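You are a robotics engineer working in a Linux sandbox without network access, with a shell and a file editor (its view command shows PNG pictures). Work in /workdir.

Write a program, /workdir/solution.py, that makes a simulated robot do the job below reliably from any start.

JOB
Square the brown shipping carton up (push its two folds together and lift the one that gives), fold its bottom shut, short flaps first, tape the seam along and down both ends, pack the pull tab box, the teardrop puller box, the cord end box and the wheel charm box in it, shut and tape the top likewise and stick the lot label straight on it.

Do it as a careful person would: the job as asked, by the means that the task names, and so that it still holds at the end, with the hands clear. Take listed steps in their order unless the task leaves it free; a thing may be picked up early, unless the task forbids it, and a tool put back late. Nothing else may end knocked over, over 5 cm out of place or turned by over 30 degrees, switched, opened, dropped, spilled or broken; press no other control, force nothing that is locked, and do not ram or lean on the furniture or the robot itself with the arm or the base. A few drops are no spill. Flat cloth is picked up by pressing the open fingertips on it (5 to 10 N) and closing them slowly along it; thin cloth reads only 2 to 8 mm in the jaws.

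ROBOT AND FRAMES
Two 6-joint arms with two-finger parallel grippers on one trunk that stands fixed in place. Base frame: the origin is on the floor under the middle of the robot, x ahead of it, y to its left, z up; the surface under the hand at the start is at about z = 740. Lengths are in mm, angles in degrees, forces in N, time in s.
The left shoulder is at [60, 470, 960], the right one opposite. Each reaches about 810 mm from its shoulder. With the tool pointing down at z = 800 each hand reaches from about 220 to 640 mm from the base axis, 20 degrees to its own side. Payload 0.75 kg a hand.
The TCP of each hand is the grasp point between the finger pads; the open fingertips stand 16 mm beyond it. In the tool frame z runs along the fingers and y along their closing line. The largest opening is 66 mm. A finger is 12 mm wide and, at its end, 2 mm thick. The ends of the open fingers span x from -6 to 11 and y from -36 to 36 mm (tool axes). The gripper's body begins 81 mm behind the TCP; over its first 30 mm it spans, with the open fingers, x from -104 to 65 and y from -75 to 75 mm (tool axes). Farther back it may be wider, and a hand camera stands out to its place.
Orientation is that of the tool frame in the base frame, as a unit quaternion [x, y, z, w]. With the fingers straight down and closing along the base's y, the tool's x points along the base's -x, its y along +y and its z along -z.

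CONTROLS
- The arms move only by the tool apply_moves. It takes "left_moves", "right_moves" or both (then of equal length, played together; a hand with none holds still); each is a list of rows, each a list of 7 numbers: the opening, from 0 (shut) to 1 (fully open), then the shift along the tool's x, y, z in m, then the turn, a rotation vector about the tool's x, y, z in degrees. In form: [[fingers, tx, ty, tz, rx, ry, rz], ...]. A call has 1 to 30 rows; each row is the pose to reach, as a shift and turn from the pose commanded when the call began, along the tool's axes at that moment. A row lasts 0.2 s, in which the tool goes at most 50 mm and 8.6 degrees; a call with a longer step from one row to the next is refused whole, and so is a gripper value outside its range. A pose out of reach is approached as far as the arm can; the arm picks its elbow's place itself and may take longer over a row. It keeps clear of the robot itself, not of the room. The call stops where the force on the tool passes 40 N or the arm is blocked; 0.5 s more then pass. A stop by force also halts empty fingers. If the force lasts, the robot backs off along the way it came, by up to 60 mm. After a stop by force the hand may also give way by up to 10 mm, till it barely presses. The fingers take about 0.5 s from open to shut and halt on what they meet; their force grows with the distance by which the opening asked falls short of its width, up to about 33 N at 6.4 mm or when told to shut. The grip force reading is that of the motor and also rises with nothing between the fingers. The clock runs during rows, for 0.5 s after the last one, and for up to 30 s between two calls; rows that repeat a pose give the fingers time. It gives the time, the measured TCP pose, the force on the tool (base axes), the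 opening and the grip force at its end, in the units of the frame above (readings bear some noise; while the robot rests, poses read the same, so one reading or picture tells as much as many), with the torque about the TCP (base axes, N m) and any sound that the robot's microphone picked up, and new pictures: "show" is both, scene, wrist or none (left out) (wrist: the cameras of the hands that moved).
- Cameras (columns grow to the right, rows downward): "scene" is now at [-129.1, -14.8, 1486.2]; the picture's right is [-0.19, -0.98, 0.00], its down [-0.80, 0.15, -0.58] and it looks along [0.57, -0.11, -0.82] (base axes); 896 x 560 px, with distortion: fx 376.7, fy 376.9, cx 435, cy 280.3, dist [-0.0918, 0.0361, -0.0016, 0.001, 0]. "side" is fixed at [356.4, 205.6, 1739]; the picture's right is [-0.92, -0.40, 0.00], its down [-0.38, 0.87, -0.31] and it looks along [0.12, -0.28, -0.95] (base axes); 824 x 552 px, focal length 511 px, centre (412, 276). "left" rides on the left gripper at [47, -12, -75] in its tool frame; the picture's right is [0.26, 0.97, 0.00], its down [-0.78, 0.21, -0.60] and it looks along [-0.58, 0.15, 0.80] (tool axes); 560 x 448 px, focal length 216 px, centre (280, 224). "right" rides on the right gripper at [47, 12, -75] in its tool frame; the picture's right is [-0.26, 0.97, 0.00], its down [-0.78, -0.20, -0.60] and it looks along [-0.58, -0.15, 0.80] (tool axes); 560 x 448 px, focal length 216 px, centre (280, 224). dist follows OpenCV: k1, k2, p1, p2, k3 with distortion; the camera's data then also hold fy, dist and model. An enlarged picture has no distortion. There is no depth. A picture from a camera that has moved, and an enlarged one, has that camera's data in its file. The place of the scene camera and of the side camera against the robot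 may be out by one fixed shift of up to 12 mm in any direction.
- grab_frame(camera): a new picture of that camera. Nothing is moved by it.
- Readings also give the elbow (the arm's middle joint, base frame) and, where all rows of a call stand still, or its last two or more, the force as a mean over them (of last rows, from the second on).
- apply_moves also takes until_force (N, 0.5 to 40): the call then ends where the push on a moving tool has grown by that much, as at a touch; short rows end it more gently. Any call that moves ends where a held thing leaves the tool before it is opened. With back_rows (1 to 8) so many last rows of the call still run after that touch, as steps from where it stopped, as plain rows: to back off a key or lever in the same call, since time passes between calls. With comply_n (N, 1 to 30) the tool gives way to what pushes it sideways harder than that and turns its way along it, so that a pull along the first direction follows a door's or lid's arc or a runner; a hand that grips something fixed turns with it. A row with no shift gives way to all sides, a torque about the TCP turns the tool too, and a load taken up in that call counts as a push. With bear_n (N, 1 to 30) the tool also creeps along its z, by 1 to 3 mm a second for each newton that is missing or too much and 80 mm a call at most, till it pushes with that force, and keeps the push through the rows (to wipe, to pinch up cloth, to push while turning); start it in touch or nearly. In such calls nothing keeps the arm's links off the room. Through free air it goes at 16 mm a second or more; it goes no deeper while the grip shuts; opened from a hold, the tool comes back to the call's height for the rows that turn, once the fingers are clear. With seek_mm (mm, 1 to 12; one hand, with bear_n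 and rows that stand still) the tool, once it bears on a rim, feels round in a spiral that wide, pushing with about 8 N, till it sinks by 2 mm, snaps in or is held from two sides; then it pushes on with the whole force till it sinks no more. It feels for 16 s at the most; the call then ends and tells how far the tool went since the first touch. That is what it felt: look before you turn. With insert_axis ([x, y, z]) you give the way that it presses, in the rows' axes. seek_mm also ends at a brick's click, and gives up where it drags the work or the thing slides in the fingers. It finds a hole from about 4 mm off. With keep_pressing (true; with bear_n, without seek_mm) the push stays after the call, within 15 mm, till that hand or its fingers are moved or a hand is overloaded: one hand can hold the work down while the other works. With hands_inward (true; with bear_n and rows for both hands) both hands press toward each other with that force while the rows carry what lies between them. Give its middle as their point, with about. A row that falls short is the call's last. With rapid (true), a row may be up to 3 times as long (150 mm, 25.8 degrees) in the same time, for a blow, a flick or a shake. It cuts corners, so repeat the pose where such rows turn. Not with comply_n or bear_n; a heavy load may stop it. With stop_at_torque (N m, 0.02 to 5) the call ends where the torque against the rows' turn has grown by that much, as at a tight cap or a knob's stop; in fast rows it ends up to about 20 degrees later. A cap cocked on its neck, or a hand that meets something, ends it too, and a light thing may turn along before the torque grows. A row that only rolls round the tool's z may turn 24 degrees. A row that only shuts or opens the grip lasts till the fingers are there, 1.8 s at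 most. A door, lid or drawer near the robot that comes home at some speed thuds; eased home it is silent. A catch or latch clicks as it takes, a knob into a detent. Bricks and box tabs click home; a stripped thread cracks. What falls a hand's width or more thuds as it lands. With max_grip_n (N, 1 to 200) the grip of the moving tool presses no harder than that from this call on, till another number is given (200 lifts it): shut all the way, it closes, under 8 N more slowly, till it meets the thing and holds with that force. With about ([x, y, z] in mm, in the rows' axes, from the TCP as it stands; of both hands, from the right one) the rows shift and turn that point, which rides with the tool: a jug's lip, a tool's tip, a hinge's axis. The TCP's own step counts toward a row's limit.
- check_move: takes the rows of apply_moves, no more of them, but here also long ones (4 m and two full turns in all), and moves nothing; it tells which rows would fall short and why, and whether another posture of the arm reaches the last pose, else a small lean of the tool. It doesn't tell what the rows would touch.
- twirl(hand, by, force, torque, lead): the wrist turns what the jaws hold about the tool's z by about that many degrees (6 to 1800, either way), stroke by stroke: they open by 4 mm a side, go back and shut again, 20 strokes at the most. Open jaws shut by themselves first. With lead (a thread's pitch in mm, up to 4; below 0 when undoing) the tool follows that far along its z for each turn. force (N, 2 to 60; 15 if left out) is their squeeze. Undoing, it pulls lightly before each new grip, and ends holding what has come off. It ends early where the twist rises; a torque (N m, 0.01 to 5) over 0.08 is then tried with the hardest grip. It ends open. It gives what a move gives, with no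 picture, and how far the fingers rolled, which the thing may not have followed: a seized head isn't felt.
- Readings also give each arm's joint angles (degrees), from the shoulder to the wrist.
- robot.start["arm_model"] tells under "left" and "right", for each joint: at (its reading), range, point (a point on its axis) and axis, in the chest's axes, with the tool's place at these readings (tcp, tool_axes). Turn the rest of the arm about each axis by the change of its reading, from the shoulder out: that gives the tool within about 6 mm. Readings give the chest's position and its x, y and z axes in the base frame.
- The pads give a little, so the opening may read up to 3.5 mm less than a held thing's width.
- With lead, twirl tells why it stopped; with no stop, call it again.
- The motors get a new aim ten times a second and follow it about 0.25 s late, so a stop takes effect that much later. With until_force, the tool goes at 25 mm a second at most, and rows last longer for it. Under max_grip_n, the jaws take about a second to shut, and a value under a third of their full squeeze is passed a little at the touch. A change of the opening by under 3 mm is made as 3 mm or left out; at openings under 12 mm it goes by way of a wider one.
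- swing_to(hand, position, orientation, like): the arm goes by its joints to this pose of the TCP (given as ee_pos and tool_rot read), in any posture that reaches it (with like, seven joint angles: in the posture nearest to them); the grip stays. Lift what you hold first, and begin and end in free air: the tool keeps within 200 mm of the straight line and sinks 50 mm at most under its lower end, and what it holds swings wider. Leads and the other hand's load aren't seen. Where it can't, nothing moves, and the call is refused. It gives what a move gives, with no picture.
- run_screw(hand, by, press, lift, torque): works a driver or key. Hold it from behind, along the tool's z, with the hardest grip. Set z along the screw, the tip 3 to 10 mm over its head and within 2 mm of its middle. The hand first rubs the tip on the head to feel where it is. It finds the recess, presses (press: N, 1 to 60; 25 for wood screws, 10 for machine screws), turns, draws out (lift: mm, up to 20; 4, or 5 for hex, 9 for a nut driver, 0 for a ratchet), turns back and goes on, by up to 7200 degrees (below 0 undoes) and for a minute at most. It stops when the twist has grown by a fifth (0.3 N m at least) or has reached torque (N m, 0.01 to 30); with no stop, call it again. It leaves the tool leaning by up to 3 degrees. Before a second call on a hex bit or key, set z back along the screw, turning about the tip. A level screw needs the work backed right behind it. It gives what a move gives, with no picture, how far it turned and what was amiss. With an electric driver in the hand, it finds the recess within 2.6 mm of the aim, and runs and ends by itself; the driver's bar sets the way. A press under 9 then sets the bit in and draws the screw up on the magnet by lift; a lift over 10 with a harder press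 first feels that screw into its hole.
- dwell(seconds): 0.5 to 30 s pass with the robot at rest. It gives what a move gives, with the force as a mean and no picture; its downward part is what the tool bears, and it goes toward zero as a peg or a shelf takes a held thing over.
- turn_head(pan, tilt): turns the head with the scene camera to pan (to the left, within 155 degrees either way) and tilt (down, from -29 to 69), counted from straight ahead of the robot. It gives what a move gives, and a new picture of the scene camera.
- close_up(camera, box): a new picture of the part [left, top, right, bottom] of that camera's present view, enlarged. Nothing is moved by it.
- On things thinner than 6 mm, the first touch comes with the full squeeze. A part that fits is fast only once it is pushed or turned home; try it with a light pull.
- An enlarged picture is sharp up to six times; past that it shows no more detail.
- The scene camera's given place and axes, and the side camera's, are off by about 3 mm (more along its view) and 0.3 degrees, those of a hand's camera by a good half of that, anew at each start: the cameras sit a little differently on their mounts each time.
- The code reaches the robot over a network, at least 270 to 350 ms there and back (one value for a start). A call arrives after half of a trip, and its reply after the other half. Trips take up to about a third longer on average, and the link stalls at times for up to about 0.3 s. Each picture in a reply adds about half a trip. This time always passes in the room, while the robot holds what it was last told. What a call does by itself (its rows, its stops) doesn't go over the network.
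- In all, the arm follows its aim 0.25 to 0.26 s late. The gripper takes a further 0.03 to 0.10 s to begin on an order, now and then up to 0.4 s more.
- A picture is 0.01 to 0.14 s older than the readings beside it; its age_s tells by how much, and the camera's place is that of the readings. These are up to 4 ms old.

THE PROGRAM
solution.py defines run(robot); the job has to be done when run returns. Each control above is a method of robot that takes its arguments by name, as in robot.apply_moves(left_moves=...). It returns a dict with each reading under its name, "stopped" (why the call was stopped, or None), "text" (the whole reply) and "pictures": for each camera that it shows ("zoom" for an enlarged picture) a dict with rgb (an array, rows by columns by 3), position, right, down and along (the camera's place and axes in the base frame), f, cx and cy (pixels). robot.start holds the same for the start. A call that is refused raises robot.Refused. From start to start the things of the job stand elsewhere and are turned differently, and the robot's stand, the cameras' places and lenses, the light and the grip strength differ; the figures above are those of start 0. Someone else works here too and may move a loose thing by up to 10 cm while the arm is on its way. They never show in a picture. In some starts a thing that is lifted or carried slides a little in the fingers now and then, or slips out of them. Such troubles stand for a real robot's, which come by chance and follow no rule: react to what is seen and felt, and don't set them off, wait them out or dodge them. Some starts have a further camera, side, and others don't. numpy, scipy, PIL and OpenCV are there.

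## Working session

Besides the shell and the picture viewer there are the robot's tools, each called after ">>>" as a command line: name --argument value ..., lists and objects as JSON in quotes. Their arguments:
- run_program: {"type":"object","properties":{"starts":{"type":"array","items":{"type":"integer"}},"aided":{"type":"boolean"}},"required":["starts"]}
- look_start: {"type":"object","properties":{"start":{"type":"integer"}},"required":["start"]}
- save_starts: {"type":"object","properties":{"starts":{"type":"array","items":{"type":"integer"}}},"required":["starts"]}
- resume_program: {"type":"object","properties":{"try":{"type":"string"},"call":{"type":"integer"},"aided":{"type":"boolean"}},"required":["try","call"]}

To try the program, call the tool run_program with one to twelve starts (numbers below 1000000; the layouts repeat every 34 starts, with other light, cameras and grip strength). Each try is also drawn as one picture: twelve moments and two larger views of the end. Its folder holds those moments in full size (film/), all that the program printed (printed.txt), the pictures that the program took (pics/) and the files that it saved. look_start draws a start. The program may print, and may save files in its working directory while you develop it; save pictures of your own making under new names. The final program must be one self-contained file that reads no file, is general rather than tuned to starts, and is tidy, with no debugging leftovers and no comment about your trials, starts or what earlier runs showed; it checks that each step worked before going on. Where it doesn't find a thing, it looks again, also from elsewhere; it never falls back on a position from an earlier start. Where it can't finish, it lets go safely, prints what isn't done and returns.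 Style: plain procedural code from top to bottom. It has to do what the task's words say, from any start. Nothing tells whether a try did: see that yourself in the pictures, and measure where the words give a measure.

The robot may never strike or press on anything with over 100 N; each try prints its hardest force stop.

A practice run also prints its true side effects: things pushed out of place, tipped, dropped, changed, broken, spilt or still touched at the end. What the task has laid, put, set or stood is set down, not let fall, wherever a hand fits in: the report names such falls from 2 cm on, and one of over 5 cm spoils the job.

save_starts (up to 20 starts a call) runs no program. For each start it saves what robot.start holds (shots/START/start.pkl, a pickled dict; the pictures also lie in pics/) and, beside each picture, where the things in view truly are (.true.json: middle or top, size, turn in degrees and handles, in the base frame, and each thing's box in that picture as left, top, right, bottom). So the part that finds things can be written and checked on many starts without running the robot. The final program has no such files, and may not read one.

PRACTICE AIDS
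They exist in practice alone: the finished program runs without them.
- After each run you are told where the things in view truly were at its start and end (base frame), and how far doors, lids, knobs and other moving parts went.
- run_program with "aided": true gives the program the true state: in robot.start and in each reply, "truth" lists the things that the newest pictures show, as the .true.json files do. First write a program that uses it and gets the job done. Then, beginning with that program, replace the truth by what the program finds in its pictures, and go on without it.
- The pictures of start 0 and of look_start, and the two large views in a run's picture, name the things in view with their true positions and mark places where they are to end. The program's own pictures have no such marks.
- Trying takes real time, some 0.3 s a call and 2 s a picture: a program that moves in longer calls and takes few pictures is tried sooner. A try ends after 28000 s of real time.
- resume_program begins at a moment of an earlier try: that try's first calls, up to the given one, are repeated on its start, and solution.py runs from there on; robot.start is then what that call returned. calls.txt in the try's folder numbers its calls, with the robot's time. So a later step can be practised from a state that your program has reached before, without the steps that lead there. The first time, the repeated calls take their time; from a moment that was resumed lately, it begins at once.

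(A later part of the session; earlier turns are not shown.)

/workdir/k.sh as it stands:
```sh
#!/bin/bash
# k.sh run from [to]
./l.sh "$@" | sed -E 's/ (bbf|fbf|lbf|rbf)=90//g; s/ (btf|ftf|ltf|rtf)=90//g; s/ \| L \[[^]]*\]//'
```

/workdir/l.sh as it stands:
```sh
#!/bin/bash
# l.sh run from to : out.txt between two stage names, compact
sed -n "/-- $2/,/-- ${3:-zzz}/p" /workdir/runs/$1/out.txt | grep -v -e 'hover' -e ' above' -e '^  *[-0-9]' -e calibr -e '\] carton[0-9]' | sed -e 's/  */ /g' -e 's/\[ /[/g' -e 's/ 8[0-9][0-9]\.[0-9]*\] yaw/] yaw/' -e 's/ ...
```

```bash
cd /workdir; sed -n 330,640p dev/steps.py; cat dev/m2.py
```

```text
def tape_wall(end, lean, heights):
    """Rolls along an end wall (1 left, -1 right), turning the hand toward it until the roller presses hard enough."""
    way, stuck = -end * carton['s'], False
    for z in heights:
        for _ in range(9):
            go('right', [to(on(end * 123, 0, carton['top'] + z), gun_leaning(lean), push=5.5 * way), to()], step=5, turn=2.5)
            stuck |= heard('rip')
            require(np.linalg.norm(np.cross(lag('right'), way)) < 35, 'the tape gun was held up')
            missing = -lag('right') @ way / give('right', way) - (.3 if z == heights[0] else 1.1)
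            note(f'wall{z}', '   F', 5.5 + lag('right') @ way / give('right', way), 'w', arm['right']['width'], 'pry', gun['slip'][5])
            if missing < 0 or arm['right']['width'] > 27.5 or z > -8:
                break
            pry(gun['slip'][5] + end * np.clip(4 * missing, 2, 5))
    require(stuck, 'the tape did not stick on an end wall')


def tape_seam():
    """Rolls one strip up the right end, along the seam and down the left end, and cuts it."""
    s, c = locate()
    top = carton['top']

    def roll(x, lean, force):
        return to(on(x, 0, top + 12), gun_leaning(lean), push=force * (.12 * s - UP))

    go('right', gun_over(-172), step=25, turn=5)
    require(see_gun_in_hand() < 45, 'the tape gun slipped in the hand')
    pry(0)
    go('right', [to(on(-152, 0, top - 25), gun_leaning(92)), to(on(-140, 0, top - 54))], step=20)
    settle('right')
    check('gun')
    move(to(push=-3 * s - 15 * UP), to(on(-126, 0, top - 50)), step=5)
    tape_wall(-1, 92, (-46, -30, -14, -2))
    pry(0)
    move(to(push=-15 * UP), [to(on(-124, 0, top + 14), gun_leaning(92), push=SLACK), to(on(-108, 0, top + 21)), to(on(-98, 0, top + 18))], step=5, turn=3)
    check('over')
    go('right', [to(on(-96, 0, top + 12)), roll(-92, 90, 5.5), to()], step=5)
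    check('edge')
    go('right', roll(0, 90, 5.5), step=10)
    require(heard('rip'), 'the tape did not stick on the seam')
    away = rz(site['taping'][2]) @ unit([.78, .62, 0])
    go('left', [to(push=SLACK), to(on(85, 15, top + 30)), to(on(66, 58, top + 30), leaning(-away, 50, np.cross(away, UP)), .45),
                to(on(62, 55, top + 4)), to(push=-12 * UP)], step=15)
    check('half')
    for x, lean, force in ((60, 62, 5), (92, 46, 4.7), (112, 44, 4.5), (124, 44, 4.5), (136, 44, 4.2)):
        go('right', roll(x, lean, force), step=8, turn=4)
        check(f's{x}')
        require(lag('right') @ s < 30, 'the tape gun was held up')
    go('right', [to(on(138, 0, top + 6), gun_leaning(42), push=SLACK), to(on(136, 0, top - 7), gun_leaning(36))], step=5)
    check('beyond')
    move(to(push=3 * s - 12 * UP), to(on(126, 0, top - 8)), step=2)
    tape_wall(1, 34, (-9, -30, -52))
    for lean in (45, 52, 58, 65, 72):
        go('right', [to(R=gun_leaning(lean)), to()], turn=3)
        if heard('snap'):
            break
    pry(0)
    move(to(push=-12 * UP), [to(on(126, 0, top - 52), gun_leaning(lean), push=SLACK), to(on(150, 0, top - 35), gun_leaning(65)),
                            to(on(150, -10, top + 50), gun_leaning(75))], step=15, turn=4)
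    go('left', [to(push=SLACK), to(aim('left') + 40 * UP + 30 * away), to(on(200, 150, top + 100))])
    check('taped')


def tape_up(home):
    """Tapes the shut carton where both arms reach, sets the gun down at home and looks at the seam."""
    off = carton['pose'] - site['taping']
    astray = np.linalg.norm(off[:2]) > 18 or abs(off[2]) > 6
    if astray or np.linalg.norm(aim('left') - on(75, 0, carton['top'])) > 30:
        let_go(['left'])
        rest(*HANDS)
        if astray:
            shift_carton(site['taping'])
            rest('right')
        hold_shut()
    take_gun()
    tape_seam()
    put_gun_down(home)
    rest(*HANDS)
    locate()
    if not DRY: snap('scene', f"taped{carton['top']}", on(0, 0, carton['top']), 400)
    require(taped_share(carton['top']) > .95, 'the tape does not cover the seam')
    require(ends_taped(), 'the tape does not go down both ends')


def taped_share(top):
    """The share of a seam at that height that shows tape."""
    if DRY: return 1
    seam = vec([on(x, y, top) for x in range(-104, 105, 4) for y in (-8, 8)])
    view = look('scene', seam)
    note('seam', 100 * sample(view, hue(view, 'orange'), seam).mean())
    return sample(view, hue(view, 'orange'), seam).mean()


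def ends_taped():
    """Looks with both hands' cameras whether the tape, browner than the card beside it, goes down the end walls."""
    top, browner = carton['top'], []
    move(*[gaze(h, on(end * 235, -10, top + 85), on(end * 114, 0, top - 25)) for h, end in zip(HANDS, (1, -1))])
    for h, end in zip(HANDS, (1, -1)):
        if DRY: browner = [1]; continue
        view = look(h, vec([on(end * 114, y, top - z) for y in (-70, 70) for z in (0, 90)]), 10)
        view['truth'] = dict(pose=carton['pose'], top=top, end=end)  # dbg
        keepview(f'end{top}{h[0]}{int(latest["time"])}', view)
        for z in range(12, 37, 6):
            lane, beside = (sample(view, view['warm'] + view['red'], [on(end * 113, y + middle, top - z) for y in range(-10, 11, 2)])
                            for middle in (0, 46))
            browner.append(np.median(lane) - np.median(beside))
    note('ends', 100 * vec(browner))
    rest(*HANDS)
    return min(browner) > .12


# ---------------------------------------------------------------- carrying the carton

def clasp(pose, z, roll, gap=0, squeeze=0):
    """Way points at which the open fingertips of both hands point at the carton's end walls."""
    s, c = stand_at(pose)
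    lean = 90 - 12 * cosd(roll)
    return [to(on(end * (HALF_LENGTH + gap), 0, z), rot(-s * roll) @ leaning(-end * s, lean, -end * c), 1, -end * squeeze * s)
            for end in (1, -1)]


def both(legs, **options):
    return move(*map(list, zip(*legs)), **options)


def take_carton(z, roll, squeeze):
    """Clasps the carton by its end walls; that also turns it back if it stands turned farther than the left wrist goes."""
    locate()
    pose = vec(*carton['pose'][:2], min(carton['pose'][2], 22))
    for h in HANDS:
        arm[h]['contact'] = TIP
    move(*[via(h, *way[:3]) for h, way in zip(HANDS, clasp(pose, 970, roll, 50))])
    both([clasp(pose, z + 30, roll, 25), clasp(pose, z, roll, 14)])
    settle(*HANDS, within=2, tries=2)
    both([clasp(pose, z, roll, 1)] + [clasp(pose, z, roll, 1, squeeze)] * 2, step=6)
    check('clasped')
    return pose


def leave_carton(pose, z, roll, squeeze):
    both([clasp(pose, z - 4, roll, 1, squeeze)] * 2, step=5)
    check('down')
    both([clasp(pose, z - 2, roll, 1), clasp(pose, z + 2, roll, 15)], step=6)
    both([clasp(pose, z + 40, roll, 30), clasp(pose, 980, roll, 50)])


def turn_over(goal):
    """Lifts the carton between both hands, rolls it half a turn and sets it down at the goal."""
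    start = take_carton(838, -15, 5)
    both([clasp(start, 885, -15, 1, 5)] + [clasp(between(start, goal, f), 900, -15, 1, 5) for f in (1 / 3, 2 / 3, 1)], step=15, turn=4)
    check('lifted')
    both([clasp(goal, 900, roll, 1, 5) for roll in (30, 75, 120, 165)], turn=6)
    check('rolled')
    both([clasp(goal, 825, 165, 1, 5)], step=12)
    leave_carton(goal, 811, 165, 5)
    rest(*HANDS)
    locate()
    require(taped_share(BOTTOM) < .5, 'the carton was not turned over')
    carton.update(top=TOP, bent={})
    locate()


def shift_carton(goal):
    """Carries the standing carton to the goal, barely off the table."""
    z, roll = (821, 160) if carton['top'] == TOP else (838, -15)
    start = take_carton(z, roll, 7)
    both([clasp(between(start, goal, f), z + 8, roll, 1, 7) for f in (0, 1 / 3, 2 / 3, 1)], step=12, turn=3)
    leave_carton(goal, z, roll, 7)
    locate()


# ---------------------------------------------------------------- packing and labelling

# For each box in turn: its place along the seam, the level that it stands on, and the tilt that keeps the hand off the flaps.
PACKING = (70, 748, 22), (0, 744, 0), (70, 782, 22), (0, 778, 0)


def in_carton(name):
    """Looks into the carton with the left hand's camera for a box."""
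    arm['left']['contact'] = TIP
    go('left', to(vec(*aim('left')[:2], max(aim('left')[2], 955))))
    go('left', via('left', on(25, -45, 965), rz(carton['yaw']) @ ry(-20) @ DOWN, 1) + [to()])
    inside = at(carton['pose'], block((-72, 72), (-107, 107), (TABLE + 8, TOP)))
    view = look('left', inside, 0)
    keepview('packed' + name[0], view)
    if BOXES[name]:
        return (hue(view, BOXES[name]) & cover(view, [inside])).sum() > 600 * (view['f'] / 280) ** 2
    return any(spot_rectangle(view, (90, 52), z, carton['pose'], 80, range(0, 180, 4)) is not None for z in (816, 780))


def pack_box(name, s, floor, tilt):
    if name not in seen and in_carton(name):
        return
    park_box(name)
    take_box(name, 20, 195)
    del seen[name]
    locate()
    place = shifted(carton['pose'], 0, s)
    put_box(place, floor, 955, 20, 20, tilt)
    box_report('packed', name, place)
    require(in_carton(name), f'the {name} is not in the carton')


def label_grip(ahead):
    return axes(ahead * cosd(24) - UP * sind(24), -UP)


def take_label():
    """Pinches the label's free end and peels it off the feeder."""
    def grip(pose, back, up):
        return at(pose, [-51 - back, 0, LABEL_LEVEL + up]), label_grip(rz(pose[2])[:, 0])

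    arm['left']['contact'] = PAD
    pose = hover('label', 'left', lambda pose: grip(pose, 76, 70), .6)
    go('left', to(*grip(pose, 41, 10)))
    settle('left')
    go('left', to(*grip(pose, 0, 0)), step=8)
    settle('left')
    go('left', SHUT_JAWS)
    arm['left']['holds'] = 'label'
    go('left', [to(*grip(pose, back, up)) for back, up in ((0, 10), (15, 25), (30, 50), (50, 90), (50, 120))], step=6)
    label_report('peeled')


def stick_label():
    """Lays the label along the far flap, free end first, and dabs it down."""
    s, c = locate()
    arm['right']['contact'] = TIP
    move(via('left', on(40, 32, TOP + 95), label_grip(-s)), via('right', on(-130, 10, TOP + 110), leaning(s, 35, -c), .7))
    settle('left')
    label_report('above')
    go('left', [to(on(x, 32, TOP + z)) for x, z in ((31, 72), (33, 60), (37, 45), (41, 30), (44, 18), (46, 12), (46, 12))], step=5)
    label_report('laid')

    def dab(x):
        go('right', [to(on(x, 32, TOP + 14), push=SLACK), to(on(x, 32, TOP + 1)), to(push=-5 * UP), to(), to(push=SLACK), to(on(x, 32, TOP + 14))], step=7)

    go('right', to(on(-48, 32, TOP + 40)))
    dab(-46)
    go('right', [to(on(-20, 32, TOP + 14)), to(on(-20, 32, TOP + 1)), to(push=-5 * UP), to()], step=7)
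    arm['left']['holds'] = None
    go('left', [to(aim('left') + 4 * UP, g=.2), to(), to(), to(aim('left') + 40 * s + 8 * UP)], step=5)
    go('left', to(on(200, 80, TOP + 100)))
    go('right', [to(push=SLACK), to(aim('right') + 14 * UP)], step=7)
    for x in (3, 26, 48):
        dab(x)
    label_report('stuck')
    rest(*HANDS)


def label_carton():
    """Moves the carton where the feeder leaves room, labels it and looks at the label."""
    if apart(outline(carton['pose'], (-78, 78), (-114, 114)), outline(seen['label'], (-200, -50), (-72, 0))) < 0:
        shift_carton(vec(site['taping'][0], min(seen['label'][1] - 198, -110), 6))
        rest('right')
    take_label()
    stick_label()
    locate()
    if DRY: return
    place = shifted(carton['pose'], 32, 0) + [0, 0, 90]
    found = spot_rectangle(look('scene', square(place, 110), 50), (114, 76), TOP, place, 30, place[2] + np.arange(-20, 21, 4))
    note('label', place, found)
    require(found is not None, 'the label is not on the carton')
    require(abs(found[2] - place[2]) < 6, 'the label is not straight')


# ---------------------------------------------------------------- the job

def let_go(hands):
    """Sets down what these hands hold, ends their pushing, and draws them back and up."""
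    for h in hands:
        a = arm[h]
        for _ in range(5):
            try:
                if a['holds'] == 'tape gun':
                    put_gun_down(seen['tape gun'])
                elif a['holds']:
                    feel({h: -UP}, reach=250)
                break
            except (Trouble, bot.Refused) as trouble:
                print(f'Setting down was held up, as {trouble}.')
        a.update(holds=None, load=0.0)
    for _ in range(3):
        ways = {}
        for h in hands:
            a = arm[h]
            back = aim(h) - 45 * a['R'][:, 2] + 10 * UP
            opening = min(1, a['width'] / 66 + .2) if a['width'] > .5 else None
            ways[h] = [to(push=SLACK), to(), to(g=opening), to(), to(), to(back), to(vec(*back[:2], max(back[2], 1000)))]
            if aim(h)[2] > 1000:
                ways[h] = ways[h][:5]
        try:
            move(**ways, step=20, max_grip_n=200)
            break
        except (Trouble, bot.Refused) as trouble:
            print(f'The hands were held up, as {trouble}.')
    for h in hands:
        restart(h)


def attempt(step, *arguments, hands=HANDS, tries=3):
    """Runs a step; where it goes wrong, these hands let go and it is run again."""
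    for left in reversed(range(tries)):
        try:
            return step(*arguments)
        except (Trouble, bot.Refused) as trouble:
            if not left:
                raise
            print(f'Trying again, as {trouble}.')
            let_go(hands)


def job(robot):
    if 'STATES' in globals():
        resume(robot)
    else:
        MEM.update(side='side' in robot.start['pictures'], aided='truth' in robot.start)
        start_arms(robot)
        for h in HANDS:
            mount_eye(h, robot.start['pictures'][h])
            restart(h)
        rest(*HANDS)
        if not DRY:
            mount_eye('scene', bot.turn_head(pan=-7, tilt=52)['pictures']['scene'])
            calibrate()
        survey()
    if stage('park'):
        park_boxes()
    if stage('square'):
        attempt(square_carton)
    if stage('stand'):
        attempt(stand_carton_up, site['standing'])
    for end, top in (('b', BOTTOM), ('t', TOP)):
        if top == TOP:
            if stage('flip'):
                attempt(turn_over, site['packing'])
            for name, place in zip(BOXES, PACKING):
                if stage('pack' + name[0]):
                    attempt(pack_box, name, *place)
            if stage('shift'):
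                attempt(shift_carton, site['taping'])
        if stage('short' + end):
            attempt(shut_flaps, site['taping'] + (top == BOTTOM) * vec(5, -11, -4))
        if stage('gun' + end):
            attempt(tape_up, site['gun'] if top == TOP else seen['tape gun'], hands=['right'])
    if stage('home'):
        attempt(move_gun, site['gun'])
    if stage('label'):
        attempt(label_carton)
    if not DRY: snap('scene', 'end', on(0, 0, TOP), 400)
    note('ALL DONE')


def run(robot):
    try:
        job(robot)
    except Done:
        pass
    except Exception as trouble:
        import traceback
        builtins.print('TROUBLE', str(trouble)[:90], [f'{f.name}:{f.lineno}' for f in traceback.extract_tb(trouble.__traceback__)][2:6])
        print('TROUBLE', repr(trouble), [f'{f.name}:{f.lineno}' for f in traceback.extract_tb(trouble.__traceback__)])
        if DRY: raise
```

```bash
cd /workdir; CUT=170 ./k.sh 090_start41 gunt | head -60; echo ------; CUT=170 ./k.sh 090_start44 gunb | grep -v '^ *see\|^tube' | head -70
```

```text
[1513] -- gunt
[1529] gun true roller [-178.3 -31.9 -24.3] rot [0.8 -8.4 -0.5] seen [-179.1 -32.2 -26.9]
[1535] gun46 [-2. 0.4 -1.2 -0.4 -9.8 0.1] share 0.68
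[1535] gun true roller [-176.5 -31.7 -22.3] rot [-0.9 -8.9 -0.7] seen [-181.1 -32.2 -27.4]
[1543] gun48 [-1.9 0.8 -1.9 -0.5 -9.5 -0. ] share 0.82
[1543] gun true roller [-178. -26.8 -22.8] rot [-0.9 -9.9 -0.2] seen [-181.2 -31.5 -27. ]
gun t=1551 d [-3. 2.6] yaw 0.3 R [0.8 -0.8 -2.1] roller [-138.4 4.3 783.1] a 92
 >> heard: rip
[1555] wall-46 F 4.2 w 22.4 pry 0.0
[1557] wall-46 F 4.3 w 23.2 pry -4.0
[1558] wall-46 F 5.0 w 23.7 pry -7.4
[1560] wall-46 F 5.3 w 24.1 pry -9.4
 >> heard: rip
[1562] wall-30 F 5.0 w 24.4 pry -9.4
 >> heard: rip
[1564] wall-14 F 4.7 w 24.5 pry -9.4
[1566] wall-2 F 4.7 w 24.5 pry -9.4
 >> heard: rip
over t=1569 d [-3. 2.6] yaw 0.3 R [-1. 0.8 0.6] roller [-99.6 11.2 854.7] a 91
edge t=1572 d [-3. 2.6] yaw 0.3 R [0.2 0.4 -0.9] roller [-92.5 11.4 847.2] a 90
 >> heard: rip, rip
half t=1582 d [-3.1 2.5] yaw 0.3 rtf=91 R [1.6 -0.1 -1.7] roller [1.4 14. 846.6] a 90
 >> heard: rip, rip
s60 t=1586 d [-3.1 2.5] yaw 0.3 rtf=91 R [1.8 -4.9 -3.4] roller [59.5 7.8 846.6] a 61
 >> heard: rip
s92 t=1588 d [-3.1 2.5] yaw 0.3 rtf=91 R [-1.5 -5.1 -4.4] roller [88.8 8.5 845.2] a 46
 >> heard: rip
s112 t=1591 d [-3.1 2.5] yaw 0.3 rtf=91 R [-0.3 -3.8 -5.2] roller [107. 8.6 846. ] a 43
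s124 t=1593 d [-3.1 2.5] yaw 0.3 rtf=91 R [10.5 -10.9 -21.1] roller [132.4 2. 828.6] a 47
s136 t=1595 d [-3.1 2.5] yaw 0.3 rtf=91 R [9.5 -9.8 -21.2] roller [141.3 3.4 830.1] a 47
beyond t=1598 d [-3.1 2.5] yaw 0.3 rtf=91 R [4.8 3. 4.3] roller [137.8 15. 836.4] a 36
[1603] wall-9 F 5.9 w 21.7 pry 0.0
 >> heard: rip
[1605] wall-30 F 4.9 w 22.3 pry 0.0
[1607] wall-52 F 4.6 w 22.5 pry 0.0
 >> heard: snap, rip, snap
taped t=1615 d [-3.1 2.7] yaw 0.4 R [3.2 4.4 2.5] roller [174.6 10.6 888.4] a 81
[1625] gun49 [-8.7 0.1 -1.1 -0.3 -6.6 0.9] share 0.76
[1625] gun true roller [-184.2 -35.5 -8.6] rot [-2.1 -5.1 0.4] seen [-188.6 -34.9 -17. ]
[1647] seam 100.0
[1656] ends [33.6 35.7 4.3 1.1 1.4 68.5 69.5 66. 61.5 56.4]
Trying again, as the tape does not go down both ends.
shut t=1684 d [-2.3 2.5] yaw 0.0 rtf=91 R [0.7 -0.8 -1.2] 
[1684] gapes 108.4 100.0
[1702] gun true roller [-178.2 -33.7 -25.3] rot [0.9 -9.1 -0.2] seen [-179.1 -32.2 -26.9]
[1707] gun53 [-2.5 0.3 -0.1 0. -10.6 0.2] share 0.78
[1707] gun true roller [-177.1 -32.5 -24.1] rot [0.1 -9.7 -0.3] seen [-181.2 -32.5 -29. ]
[1716] gun55 [-2.2 0.8 -0.9 -0.4 -10.2 0.1] share 0.81
[1716] gun true roller [-178. -28. -24.9] rot [-0.2 -10.8 0.1] seen [-181.1 -31.6 -28.2]
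gun t=1724 d [-2.7 2.5] yaw 0.2 R [-1.1 -0.7 -1.7] roller [-142.8 1.6 783.4] a 91
 >> heard: rip
[1728] wall-46 F 4.5 w 22.3 pry 0.0
[1729] wall-46 F 4.4 w 23.0 pry -2.8
[1731] wall-46 F 4.6 w 23.7 pry -6.0
[1732] wall-46 F 4.9 w 24.1 pry -8.4
[1734] wall-46 F 5.2 w 24.4 pry -10.4
 >> heard: rip
[1736] wall-30 F 4.9 w 24.6 pry -10.4
 >> heard: rip
[1738] wall-14 F 4.7 w 24.8 pry -10.4
------
[610] -- gunb
[632] gun true roller [-185.6 -31.9 -15.3] rot [0.4 -5.4 -0.3] seen [-179.1 -32.2 -26.9]
[638] gun14 [-1.5 0.4 -2.1 -1.1 -5.3 -0.2] share 0.62
[638] gun true roller [-182.1 -35.7 -9.2] rot [-0.3 -5. -0.3] seen [-182.3 -31.1 -13.5]
[647] gun16 [-2.4 0.4 -1.7 -0.9 -5.4 -0.3] share 0.71
[647] gun true roller [-179.1 -29.2 -7.1] rot [-0.5 -5.3 0. ] seen [-183.2 -31. -13.6]
gun t=652 d [2.8 2.3] yaw -1.6 tilt 1 ftf=2 R [-0.4 -0.2 -0.2] roller [-143. 4.7 858. ] a 92
[656] wall-46 F 4.0 w 22.4 pry 0.0
 >> heard: rip
[658] wall-46 F 4.0 w 23.6 pry -4.9
[660] wall-46 F 4.5 w 24.7 pry -9.7
[661] wall-46 F 4.9 w 25.5 pry -12.5
[663] wall-46 F 5.2 w 25.8 pry -14.5
 >> heard: rip
[665] wall-30 F 4.5 w 26.2 pry -14.5
 >> heard: rip
[667] wall-14 F 4.3 w 26.2 pry -14.5
[668] wall-14 F 5.3 w 26.2 pry -16.5
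[670] wall-2 F 4.8 w 26.6 pry -16.5
over t=674 d [1.8 2.6] yaw -1.4 tilt 1 ftf=2 R [-1.1 2.6 1.4] roller [-101.6 8.8 926.5] a 91
 >> heard: rip
edge t=677 d [0.3 2.3] yaw -1.5 ftf=2 R [0.6 2.4 2.4] roller [-92.4 13.4 921.3] a 91
 >> heard: rip, rip
half t=690 d [-0.4 2.7] yaw -1.4 R [3.7 0.4 0.8] roller [5.3 7.5 921. ] a 92
 >> heard: rip
s60 t=694 d [-0.4 2.7] yaw -1.4 R [-3.5 -2.5 -0.7] roller [50.4 3.4 919.8] a 61
 >> heard: rip
s92 t=696 d [-0.4 2.7] yaw -1.4 R [-1.9 -5.6 -5.9] roller [79.1 3.8 919.7] a 44
 >> heard: rip
s112 t=699 d [-0.4 2.7] yaw -1.4 R [-1. -4.4 -6.6] roller [98.9 2.9 920.3] a 42
s124 t=702 d [-0.4 2.7] yaw -1.4 R [2.2 -6.7 -7.9] roller [133.3 -4.1 897.4] a 49
s136 t=704 d [-0.4 2.7] yaw -1.4 R [12.1 -10.6 -23.6] roller [146.6 -2.8 894.6] a 50
beyond t=707 d [-0.4 2.7] yaw -1.4 R [2.4 4. 4.7] roller [134.4 12.5 906.5] a 37
[712] wall-9 F 3.5 w 23.6 pry 0.0
[714] wall-9 F 4.0 w 24.7 pry 5.0
 >> heard: rip
[716] wall-9 F 4.7 w 25.8 pry 9.8
[718] wall-9 F 5.0 w 26.6 pry 11.8
[719] wall-9 F 5.3 w 27.0 pry 13.8
 >> heard: rip
[721] wall-30 F 5.1 w 27.4 pry 13.8
[724] wall-52 F 4.8 w 27.4 pry 13.8
 >> heard: snap
taped t=734 d [-2. 5.3] yaw -0.5 R [-0.5 5.9 3.8] roller [156.1 5.6 954.9] a 77
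[744] gun17 [-12.6 0.7 -2.7 -0.8 -3.6 0.4] share 0.75
[744] gun true roller [-196.2 -39.3 -1.4] rot [-1.1 -3.4 0.8] seen [-193.4 -32.7 -8.8]
[769] seam 100.0
[778] ends [39. 37.8 36.2 35.8 32.6 70.1 67.8 66.2 67.5 68.6]
[786] -- flip
clasped t=799 d [-4.8 6.] yaw 0.9 R [-4.2 3.4 1.3] 
lifted t=804 d [-1.4 10.5 924.4] yaw 1.4 tilt 2 R [-4.2 6.2 -0.2] 
rolled t=813 d [0.8 6.3] yaw 1.0 tilt 3 R [-1.8 2.4 0.6] 
down t=818 d [1.8 8.6] yaw 0.5 tilt 1 R [-1.3 3. 1.8] 
[830] seam 0.0
[835] -- packp
[849] last look pull 0.4
[856] lifted pull in hand [15. -0.8 -4. ] tilt 1 w 51.7
[879] packed pull [-2. 14.8 -1.8]
[885] -- packt
[900] last look teard 0.6
[907] lifted teard in hand [20.7 1. -5.8] tilt 1 w 51.7
[928] packed teard [-1.7 5.6 0.1]
[934] -- packc
[934] search cord end box
[958] last look cord None
[971] last look cord None
[981] last look cord None
[989] lifted cord in hand [12.6 -0.5 -5.6] w 50.9
[1011] packed cord [-3.1 6.7 1.3]
[1018] -- packw
```

```bash
cd /workdir; cat dev/dbg.py | cut -c1-260
```

```text
# ---- debugging aids
import builtins, json
from PIL import Image
np.set_printoptions(precision=1, suppress=True, linewidth=200)
T = {}
MEM = {}; WARN=[0]
def print(*a):
    if bot is not None and hasattr(bot, 'apply_moves'): builtins.print(*a, file=open('out.txt', 'a'))
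    else: builtins.print(*a)
def rep(h, tag='', J=0):
    a = arm[h]
    print(f"{tag} t={latest['time']:.0f} {h[0]} aim {aim(h)} err {point(h)-aim(h)} rot {rotvec(a['facing']@a['R'].T)} F {a['force']} w {a['width']}" + (f" J {a['angles']}" if J else ''))
def dproj(c, P):
    d = np.atleast_2d(vec(P)) - c['position']; x = d@c['right']/(d@c['along']); y = d@c['down']/(d@c['along'])
    if c.get('dist') is not None:
        k1, k2, p1, p2, k3 = c['dist']; r2 = x*x+y*y; k = 1+r2*(k1+r2*(k2+r2*k3))
        x, y = x*k+2*p1*x*y+p2*(r2+2*x*x), y*k+p1*(r2+2*y*y)+2*p2*x*y
    return np.column_stack([c['cx']+c['f']*x, c['cy']+c.get('fy', c['f'])*y])
def dsave(p, name):
    Image.fromarray(p['rgb']).save(name+'.png')
    json.dump({k: (np.asarray(v).tolist()) for k, v in p.items() if k != 'rgb'}, open(name+'.json', 'w'))
def snap(cam, name, P=None, size=300):
    c = p = bot.grab_frame(camera=cam)['pictures'][cam]
    if P is not None:
        u, v = dproj(c, P)[0]; H, W = c['rgb'].shape[:2]; hw = min(W/2, c['f']*size/2/np.linalg.norm(vec(P)-c['position'])); hh = hw*H/W
        u = np.clip(u, hw, W-hw); v = np.clip(v, hh, H-hh)
        p = bot.close_up(camera=cam, box=[int(u-hw), int(v-hh), int(u+hw), int(v+hh)])['pictures']['zoom']
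    dsave(p, name); return p
def tru(*names, cams=('scene', 'side')):
    T.clear()
    for c in cams:
        if c=='side' and not MEM.get('side'): continue
        for t in bot.grab_frame(camera=c).get('truth') or []: T[t['name'].replace('brown shipping carton', 'C')] = t
    for n, t in T.items():
        if any(k in n for k in names): print('   ', n, {k: v for k, v in t.items() if k in ('centre', 'top', 'yaw', 'tilt', 'now', 'foot_top_z')})
    return T
def angs(tag='', cams=('side',)):
    tru(cams=cams)
    print('  ', tag, ' '.join(f"{''.join(w[0] for w in n.split()[1:])}={t['now']:.0f}" for n, t in sorted(T.items()) if 'now' in t and abs(t['now']) > 1.5), '|', ' '.join(f"{n} {t.get('centre', t.get('top'))} y{t['yaw']} t{t.get('tilt')}" for n, t in T.items()
def flat_truth():
    t = tru()['C inside']; C = rz(t['yaw']+90); c = vec(t['top'][0], t['top'][1], 0)+C@vec(40, 0, 0)
    return C, (lambda x, y, z: c+C@vec(x, y, z))
import pickle, zlib, base64
SKIP=[None]
def resume(robot):
    global bot
    STATE=min(STATES,key=lambda s:abs(s['time']-robot.start['time'])); st=pickle.loads(zlib.decompress(base64.b64decode(STATE['blob'])))
    bot=robot; arm.update(st['arm']); eyes.update(st['eyes']); seen.update(st['seen']); site.update(st['site']); carton.update(st['carton']); gun.update(st['gun']); MEM.update(st['mem']); MEM['aided']='truth' in robot.start; SKIP[0]=STATE['name']
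    if carton: carton.setdefault('bent',{})
    site.setdefault('hand',HAND_BODY)
    take_readings(robot.start)
def mark(name):
    take_readings(bot.dwell(seconds=.5))
    blob=base64.b64encode(zlib.compress(pickle.dumps(dict(arm=arm,eyes=eyes,seen=seen,site=site,carton=carton,gun=gun,mem=MEM)))).decode()
    open('marks.txt', 'a').write(name+' '+json.dumps(dict(time=latest['time'],name=name,blob=blob))+'\n')
class Done(Exception): pass
def stage(name):
    if SKIP[0] is not None:
        if SKIP[0]!=name: return False
        SKIP[0]=None
    elif name==globals().get('UNTIL'): raise Done
    else: mark(name)
    note('--',name); return True


def others(cams=('side','scene')):
    tru(cams=cams)
    for n,t in T.items():
        if not n.startswith('C ') and not n.endswith('box') and 'label' not in n and 'leaflet' not in n: print('     ',n,{k:v for k,v in t.items() if k not in('name','box')})
def gun_true(zguess):
    """true gun pose (origin, axes) from truth"""
    g=tru()['red tape gun']; c=vec(g['centre']); d=unit(vec(g['handles'][0])-c)
    u=unit(UP-d*(UP@d)); v=np.cross(d,u); al=np.clip(cosd(g['tilt'])/u[2],-1,1)
    z=max((al*u+s*np.sqrt(1-al*al)*v for s in(1,-1)),key=lambda z:z@zguess)
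    a=np.degrees(np.arctan2(-17.5,-93.7)); x=rot(-a*z)@d
    return c,np.column_stack([x,np.cross(z,x),z])
ROLLER=vec(141.5,-50.5,0)
def gun_calib():
    a=arm['right']; c,G=gun_true(-a['facing'][:,2])
    a['contact']=a['facing'].T@(c+G@ROLLER-a['at']); Q=(G@DOWN).T@a['facing']
    print('  gun roller in hand',a['contact'],'rot',rotvec(Q),'true roller',c+G@ROLLER); return Q
def carton_true():
    """centre and axes (x along length left->right wall, y front->back wall, z bottom->top) of the erected carton"""
    tru(); X=Z=None; pts=[]
    A=lambda n,k='axis': vec(T[n][k])
    print('   T',{n[2:]:(t.get('pivot'),t.get('axis'),t.get('now')) for n,t in T.items() if n.startswith('C ') and 'pivot' in t}, T.get('C'), T.get('C inside'))
def carton_pose(show=True):
    """true centre and axes of the squared carton: X toward the left wall, Y toward the back wall, Z toward its top"""
    tru(); rows=[];
    loc={'left bottom flap':(-112,0,-42),'right bottom flap':(112,0,-42),'left top flap':(-112,0,42),'right top flap':(112,0,42),'front bottom flap':(0,-76,-46),'back bottom flap':(0,77,-46),'front top flap':(0,-76,46),'back top flap':(0,77,46)}
    A=[];B=[]
    for n,l in loc.items():
        if 'C '+n in T: A.append(l); B.append(T['C '+n]['pivot'])
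    for n,l in {'C':(0,-76,0),'C back wall':(0,77,0),'C left wall':(-112,0,0),'C right wall':(112,0,0)}.items():
        if n in T: A.append(l); B.append(T[n]['centre'])
    if len(A)<3 or np.linalg.matrix_rank(vec(A)-A[0],5)<2: return vec(*carton['centre'][:2],0),rz(carton['yaw']+90)
    A=vec(A)*[-1,1,1];B=vec(B); r,e=Rotation.align_vectors(B-B.mean(0),A-A.mean(0)); F=r.as_matrix(); c=B.mean(0)-F@A.mean(0)
    if show: builtins.print('   carton',c,'X',np.round(F[:,0],2).tolist(),'Z',np.round(F[:,2],2).tolist(),f'n{len(A)} e{e/len(A)**.5:.1f}',' '.join(f"{''.join(w[0] for w in n.split()[1:])}={t['now']:.0f}" for n, t in sorted(T.items()) if 'now' in t and abs(t['
    return c,F
_take=take_readings
def take_readings(reply):
    for l in reply.get('text','').split('\n'):
        if l and not l.startswith(('time:','left_','right_','chest','head','left joints allow','right joints allow','picture','truth')) and 'stops so far' not in l: print('   >>',l[:260])
    return _take(reply)
_command_for=command_for
def command_for(h,p,R,push):
    r=_command_for(h,p,R,push); q=arm[h]['q']; lo,hi=arm[h]['range']
    if (q[2]<30 or (q-lo).min()<3 or (hi-q).min()<3) and latest['time']!=WARN[0]: WARN[0]=latest['time']; print('   !! limit',h,p,q)
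    return r

def kframe(show=True):
    """work frame of the standing carton: s along the seam (leftward), c across (away), z true height"""
    c,F=carton_pose(show); s=F[:,0]*np.sign(F[1,0]); s=unit([s[0],s[1],0]); K=np.column_stack([s,np.cross(s,UP),UP])
    return K,(lambda *v: vec(c[0],c[1],0)+K@vec(*v))
DRY=False; EXPECT=None
def expect(c,X,Z):
    global EXPECT
    EXPECT=vec(c),np.column_stack([unit(X),np.cross(unit(Z),unit(X)),unit(Z)])
AIDED=[True]
def check(tag):
    if DRY or not MEM['aided']: return
    MEM['side']=False; c,F=carton_pose(False); K=np.column_stack([carton['s'],carton['c'],UP]); sx=F[:,0]*np.sign(F[:,0]@carton['s'])
    d=K.T@(c-carton['centre']); fl=' '.join(f"{''.join(w[0] for w in n.split()[1:])}={t['now']:.0f}" for n, t in sorted(T.items()) if 'now' in t and abs(t['now']) > 1.5 and n.split()[1:]!=['back','wall'])
    x=''
    if arm['right']['load']>2 and 'red tape gun' in T:
        g,G=gun_true(-arm['right']['facing'][:,2]); x=f"roller {K.T@(g+G@ROLLER-vec(c[0],c[1],0))} a {np.degrees(np.arctan2(-G[2,0],-G[:,0]@K[:,0])):.0f}"
    print(f"{tag:9s} t={latest['time']:.0f} d {d} yaw {np.degrees(np.arctan2(-sx[0],sx[1]))-carton['yaw']:.1f} tilt {np.degrees(np.arccos(np.abs(F[2]).max())):.0f} {fl} | L {K.T@(point('left')-aim('left'))} R {K.T@(point('right')-aim('right'))}",x)
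MARKS=()
def see():
    c,F=carton_pose(False); sx=F[:,0]*np.sign(F[1,0]); return stand_at(c,np.degrees(np.arctan2(-sx[0],sx[1])))
def note(*a): print(f"[{latest['time']:.0f}]",*[np.round(x,1) if isinstance(x,(float,np.floating)) else np.round(vec(x),1) if isinstance(x,(list,tuple)) else x for x in a])
NV=[0]
def noteview(tag,view,mask,parts,pose,share,guess=None):
    if tag=='carton' and MEM.get('aided'): tru(); view['truth']=dict(T,guess=guess,pose=pose,parts=parts)
    NV[0]+=1; name=f'{tag}{NV[0]:02d}'; note(name,pose,'share %.2f'%share); im=view['rgb'].copy(); e=rim(view,mask,parts)
    if len(e):
        for p,g in zip(e,gaps(view,e,parts)): cv2.circle(im,tuple(map(int,p)),2,(0,255,0) if abs(g)<2.5 else (255,0,255) if g>0 else (0,0,255),-1)
    Image.fromarray(im).save(name+'.png'); keepview(name,view)
def keepview(name,view):
    import pickle; pickle.dump({**{k:view[k] for k in('camera','position','axes','f','centre')},'png':cv2.imencode('.png',view['rgb'])[1],'truth':dict(view.get('truth',{}))},open(name+'.pkl','wb'))
def flat_report(tag,goal=None):
    if DRY or not MEM['aided']: return
    tru(cams=('scene',)); t=T.get('C'); w=T['C left wall']['now'] if 'C left wall' in T else 180-T['C back wall']['now'] if 'C back wall' in T else None
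    note(tag,'true',t and (t['centre'],t['yaw']+90,t.get('tilt')).__repr__(),'wall',w,'goal',goal,'L',point('left')-aim('left'),'R',point('right')-aim('right'))
def box_report(tag,name,*poses):
    if DRY or not MEM['aided']: return
    tru(cams=('left','scene')); t=T.get(name); a=arm['left']
    if not t: return note(tag,name,'unseen')
    x=[vec(*(p[:2]-t['centre'][:2]),upper_side(p[2]-t['yaw'])) for p in poses]
    if a['holds']: x+=['in hand',a['facing'].T@(vec(t['centre'])-point('left')),'tilt',t.get('tilt'),'w',a['width']]
    note(tag,name[:5],*x)
def gun_report():
    if DRY or not MEM['aided']: return
    a=arm['right']; tru(cams=('scene','right'))
    if 'red tape gun' not in T: return
    c,G=gun_true(-a['facing'][:,2]); note('  gun true roller',a['facing'].T@(c+G@ROLLER-a['at']),'rot',rotvec(a['facing'].T@G@DOWN),'seen',in_hand(ROLLER_ON_GUN,gun['slip']))
def label_report(tag):
    if DRY or not MEM['aided']: return
    tru(cams=('scene','left')); K=np.column_stack([carton['s'],carton['c'],UP]); t=T.get('lot label')
    if t: note(tag,K.T@(vec(t['centre'])-carton['centre']),'yaw',upper_side(t['yaw']-carton['yaw']),t['tilt'],t['foot_top_z'],'w',arm['left']['width'])
import traceback
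_send=send
def send(rows,*a,**o):
    w=' '.join(f'{f.name}:{f.lineno}' for f in traceback.extract_stack() if f.filename==send.__code__.co_filename and f.name not in('run','job','both','go','move','send','attempt','<module>'))
    try: return _send(rows,*a,**o)
    finally:
        if not DRY: open('log.txt','a').write(f"{latest['time']:.0f} {w} "+' | '.join(f"{h[0]} {aim(h).round()} e{point(h)-aim(h)} r{rotvec(arm[h]['facing']@arm[h]['R'].T).round()} F{arm[h]['force'].round()} w{arm[h]['width']} q{arm[h]['angles'].round()}" for 
# ---- end of aids
```

```bash
cd /workdir; CUT=150 ./k.sh 090_start41 gunt | sed -n 61,120p | grep -v 'heard: rip$'; echo ------44; CUT=150 ./k.sh 090_start44 shift | grep -v 'heard: rip$' | head -90
```

```text
[1739] wall-2 F 3.4 w 24.9 pry -10.4
over t=1743 d [-3.1 2.5] yaw 0.4 R [0. 1.3 0.5] roller [-98.1 8. 853.8] a 91
edge t=1746 d [-3.2 2.9] yaw 0.4 R [2.6 -0.4 -0.9] roller [-87.6 5. 845.9] a 90
 >> heard: rip, rip
half t=1755 d [-3.1 2.7] yaw 0.2 rtf=91 R [1.1 -0.6 -1.3] roller [3.1 6.3 845.9] a 90
 >> heard: rip, rip
s60 t=1758 d [-3.1 2.7] yaw 0.2 rtf=91 R [-2.7 -3.3 -1.8] roller [57. 3. 846.3] a 62
s92 t=1761 d [-3.1 2.7] yaw 0.2 rtf=91 R [-3.8 -5.5 -3.5] roller [85.7 -0.9 845.5] a 46
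s112 t=1764 d [-3.1 2.7] yaw 0.2 rtf=91 R [-3.2 -3. -4.1] roller [103.9 1.5 846.6] a 43
s124 t=1766 d [-3.1 2.7] yaw 0.2 rtf=91 R [10. -11. -21.3] roller [129.4 -3.5 829.7] a 47
s136 t=1768 d [-3.1 2.7] yaw 0.2 rtf=91 R [9.1 -9.3 -20. ] roller [141.8 -2.5 829.7] a 48
beyond t=1771 d [-3.1 2.7] yaw 0.2 rtf=91 R [2.8 5.1 5. ] roller [133.3 11.2 837.8] a 35
[1776] wall-9 F 5.0 w 21.7 pry 0.0
[1777] wall-9 F 0.9 w 21.7 pry 2.0
 >> heard: snap
[1779] wall-9 F 0.6 w 21.7 pry 7.0
[1781] wall-9 F 0.7 w 21.7 pry 12.0
[1783] wall-9 F 0.4 w 21.7 pry 17.0
[1785] wall-9 F 0.6 w 21.7 pry 22.0
[1786] wall-9 F 0.8 w 21.7 pry 27.0
[1788] wall-9 F 0.7 w 21.7 pry 32.0
[1790] wall-9 F 0.8 w 21.7 pry 37.0
[1792] wall-30 F 1.0 w 21.7 pry 42.0
[1794] wall-30 F 1.4 w 21.7 pry 47.0
[1796] wall-30 F 0.6 w 21.7 pry 52.0
[1798] wall-30 F 0.7 w 21.7 pry 57.0
[1800] wall-30 F 0.7 w 21.7 pry 62.0
 !! limit right [286.5 148.3 934.9] [84.3 51.8 71.3 -110.6 61.5 -172.4]
 >> right hand out of reach, approached as far as the arm can: row 1 (row 1: joint 6 at its end (1 is at the shoulder); short by 4.0 mm and 2.0 degree
Trying again, as a pose was out of reach.
[1816] gun56 [-13. 0.4 -1.7 -0.3 -8.5 0.3] share 0.73
[1816] gun true roller [-189.3 -34.4 -17.5] rot [-0.7 -7.7 0.1] seen [-192.6 -32.7 -23.6]
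shut t=1869 d [-2.3 2.8] yaw 0.1 rtf=91 R [-0.2 -0.3 -1.5] 
[1869] gapes 110.1 100.0
[1889] gun true roller [-178.7 -34.4 -24.9] rot [0.6 -8.7 0.1] seen [-179.1 -32.2 -26.9]
[1895] gun59 [-3.2 0.1 -0.6 -0. -10.5 0.1] share 0.78
[1895] gun true roller [-177.8 -31. -22.1] rot [-1. -9. -0.8] seen [-181.9 -32.5 -29.2]
[1903] gun61 [-2.6 0.7 -1.7 -0.3 -9.9 0. ] share 0.84
[1903] gun true roller [-178.1 -27.8 -25.3] rot [-0.1 -10.5 0. ] seen [-181.7 -31.6 -28.3]
gun t=1909 d [-2.8 2.3] yaw 0.3 R [0.5 0.7 0.1] roller [-138.9 -3.4 786.3] a 92
[1913] wall-46 F 4.4 w 22.3 pry 0.0
[1914] wall-46 F 4.2 w 23.1 pry -3.3
[1916] wall-46 F 4.7 w 23.9 pry -7.2
[1918] wall-46 F 5.1 w 24.2 pry -9.2
[1919] wall-46 F 5.3 w 24.6 pry -11.2
[1921] wall-30 F 5.0 w 24.9 pry -11.2
[1923] wall-14 F 4.7 w 25.1 pry -11.2
[1924] wall-2 F 4.6 w 25.1 pry -11.2
over t=1928 d [-3.3 2.9] yaw 0.4 R [0.5 1.1 1.7] roller [-98.7 9.4 854.5] a 91
edge t=1931 d [-3.3 2.9] yaw 0.4 R [2.1 1.8 -0.2] roller [-91. 6.6 846.3] a 90
------44
[1069] -- shift
clasped t=1083 d [1.4 6.3] yaw -0.2 ltf=3 rtf=6 R [-0.7 2.5 -0.5] 
down t=1089 d [-4.2 7.7] yaw -0.5 ltf=4 rtf=7 R [-2.4 6.9 7.6] 
[1097] -- shortt
creased t=1114 d [-4.6 7.5] yaw -0.3 rtf=15 R [1.9 1.1 1.2] 
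pushed t=1128 d [-0.3 5.3] yaw -0.0 rtf=96 R [-2.5 -5.4 -7. ] 
[1140] straddle [-1.3 0.5 -2.8]
straddled t=1142 d [1.9 5.1] yaw 0.3 rtf=148 R [4.6 0.7 2.2] 
left pushed t=1148 d [2. 5.2] yaw 0.2 ltf=89 rtf=111 R [1.9 2.8 1.4] 
shorts t=1151 d [2. 5.3] yaw 0.4 rtf=80 R [0. 0.4 1.1] 
near 48 t=1165 d [0.9 9.2] yaw 1.7 btf=41 rtf=85 R [3.8 1.4 3.1] 
near 76 t=1173 d [-0.2 7.3] yaw 1.3 btf=72 ltf=89 rtf=88 R [3.5 3.6 3. ] 
near off t=1176 d [-1.6 6.7] yaw 0.9 btf=70 ltf=89 rtf=88 R [-3.2 0.8 0.5] 
near t=1178 d [-1.6 6.7] yaw 0.9 R [-2.9 0.6 1.4] 
far t=1192 d [-0.8 7.3] yaw 0.7 ftf=70 R [-6.2 0.5 1. ] 
lifted t=1195 d [-0.8 7.5] yaw 0.6 btf=80 ftf=70 ltf=89 rtf=89 R [-6.2 0.4 0.9] 
both t=1198 d [-0.8 7.3] yaw 0.7 btf=80 ftf=70 ltf=89 rtf=89 R [-6.2 0.4 0.9] 
out t=1202 d [-1.8 6.] yaw -0.2 btf=64 ftf=67 ltf=88 rtf=89 R [-1.8 1. 1.7] 
shut t=1205 d [-1.5 4.8] yaw 0.4 R [-1.5 1.4 2.8] 
[1205] gapes 108.9 100.0
[1209] -- gunt
 >> stopped in row 12 (right hand): the held thing left the tool
Trying again, as the tape gun slipped out of the hand.
[1234] search tape gun
[1259] gun true roller [-186.7 -31.4 -14.9] rot [0.3 -5.4 -0.4] seen [-179.1 -32.2 -26.9]
[1266] gun34 [-4.3 0.4 -1.5 -1. -2.2 -0.2] share 0.75
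[1266] gun true roller [-185.8 -35.3 1. ] rot [-0.7 -2.4 -0.6] seen [-185.5 -31.2 -2.9]
[1274] gun36 [-5.5 0.4 -1.2 -0.8 -2.2 -0.1] share 0.71
[1274] gun true roller [-182.9 -29.8 3.9] rot [-1. -2.4 -0.2] seen [-186.6 -31.6 -2.9]
 !! limit right [451. -277.1 996.3] [29.2 6.5 144.9 -173. 63.8 -1.4]
gun t=1283 d [0.4 6.] yaw -1.0 btf=52 ftf=53 ltf=88 rtf=88 R [-0.2 0.5 0.1] roller [-140.8 -1.7 785.3] a 92
[1287] wall-46 F 3.8 w 22.4 pry 0.0
[1289] wall-46 F 2.5 w 23.6 pry -5.0
[1291] wall-46 F 2.5 w 23.6 pry -10.0
[1293] wall-46 F 2.9 w 23.6 pry -15.0
[1295] wall-46 F 2.5 w 23.9 pry -20.0
[1297] wall-46 F 3.0 w 23.9 pry -25.0
[1299] wall-46 F 2.5 w 23.9 pry -30.0
[1301] wall-46 F 2.3 w 23.9 pry -35.0
[1303] wall-46 F 0.3 w 22.8 pry -40.0
[1305] wall-30 F 0.1 w 22.4 pry -45.0
[1307] wall-30 F 0.4 w 22.0 pry -50.0
 >> heard: snap
[1308] wall-30 F 0.1 w 22.0 pry -55.0
[1310] wall-30 F 0.2 w 22.0 pry -60.0
[1312] wall-30 F 0.4 w 22.0 pry -65.0
[1314] wall-30 F 0.2 w 22.0 pry -70.0
[1316] wall-30 F 0.2 w 22.0 pry -75.0
[1318] wall-30 F 0.3 w 22.0 pry -80.0
[1320] wall-30 F 0.4 w 22.0 pry -85.0
[1322] wall-14 F 0.5 w 22.0 pry -90.0
[1324] wall-14 F 0.6 w 22.0 pry -95.0
[1326] wall-14 F 0.5 w 22.0 pry -100.0
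[1328] wall-14 F 0.6 w 22.0 pry -105.0
[1330] wall-14 F 0.4 w 22.0 pry -110.0
[1332] wall-14 F 0.4 w 22.0 pry -115.0
[1334] wall-14 F 0.4 w 22.0 pry -120.0
[1336] wall-14 F 0.5 w 22.0 pry -125.0
[1338] wall-14 F 0.5 w 22.0 pry -130.0
[1340] wall-2 F 0.5 w 22.0 pry -135.0
 !! limit right [457.3 -292.2 1010.8] [27. 2.5 144.5 -172.6 58.7 118.7]
 >> right hand out of reach, approached as far as the arm can: row 7 (row 7: joint 4 at its end (1 is at the shoulder); short by 7.0 mm and 1.0 degree
 !! limit right [434.1 -243.8 1011.9] [33.5 2.8 144.1 -174. 59. 116.3]
Trying again, as a pose was out of reach.
 !! limit right [434.3 -243.6 1013.3] [33.7 2.4 144. -173.5 58.2 111. ]
[1356] gun37 [-6.5 0.5 -1.6 -0.8 0.2 -0.1] share 0.68
[1356] gun true roller [-189.5 -36.4 8.8] rot [-0.3 -0. -0.1] seen [-187.5 -31.4 4.6]
shut t=1398 d [-0.1 6.4] yaw -0.7 R [0.3 -0.9 -1.9] 
[1398] gapes 111.8 100.0
[1421] gun true roller [-186.4 -30.6 -13.6] rot [0.3 -4.6 -0.8] seen [-179.1 -32.2 -26.9]
[1427] gun40 [-1.9 0.4 -2.8 -1.3 -5.3 -0.3] share 0.74
[1427] gun true roller [-182.4 -35.7 -10.4] rot [-0.4 -5.1 -0.3] seen [-182.8 -30.9 -14.2]
[1436] gun42 [-3. 0.4 -2.5 -1. -5.4 -0.3] share 0.69
[1436] gun true roller [-178.7 -31.8 -6.3] rot [-0.9 -5.1 0.4] seen [-183.9 -30.9 -14.2]
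gun t=1445 d [-2.6 7.1] yaw -1.1 R [-0.9 0.9 2.4] roller [-139.1 -4.9 788. ] a 92
[1449] wall-46 F 3.9 w 22.8 pry 0.0
[1451] wall-46 F 4.0 w 23.9 pry -5.0
[1453] wall-46 F 4.4 w 25.5 pry -9.9
[1454] wall-46 F 4.7 w 26.2 pry -13.1
[1456] wall-46 F 5.1 w 26.6 pry -15.1
[1457] wall-46 F 5.4 w 27.4 pry -17.1
[1459] wall-30 F 4.8 w 27.7 pry -17.1
[1461] wall-14 F 4.8 w 27.7 pry -17.1
[1463] wall-2 F 3.5 w 27.7 pry -17.1
over t=1467 d [-2.6 7.1] yaw -1.1 R [0.9 1.9 3.2] roller [-90.8 2.7 858.1] a 93
edge t=1470 d [-2.6 7.1] yaw -1.1 R [1. -2.8 -1.8] roller [-84.6 7.3 846.3] a 92
 >> heard: rip, rip
half t=1480 d [-2.6 7.1] yaw -1.1 R [3.6 -3. -2.5] roller [10.5 -2. 846.8] a 92
 >> heard: rip, rip
s60 t=1483 d [-2.6 7.1] yaw -1.1 R [0.3 -5.2 -3.1] roller [60.2 -3. 846.2] a 62
```

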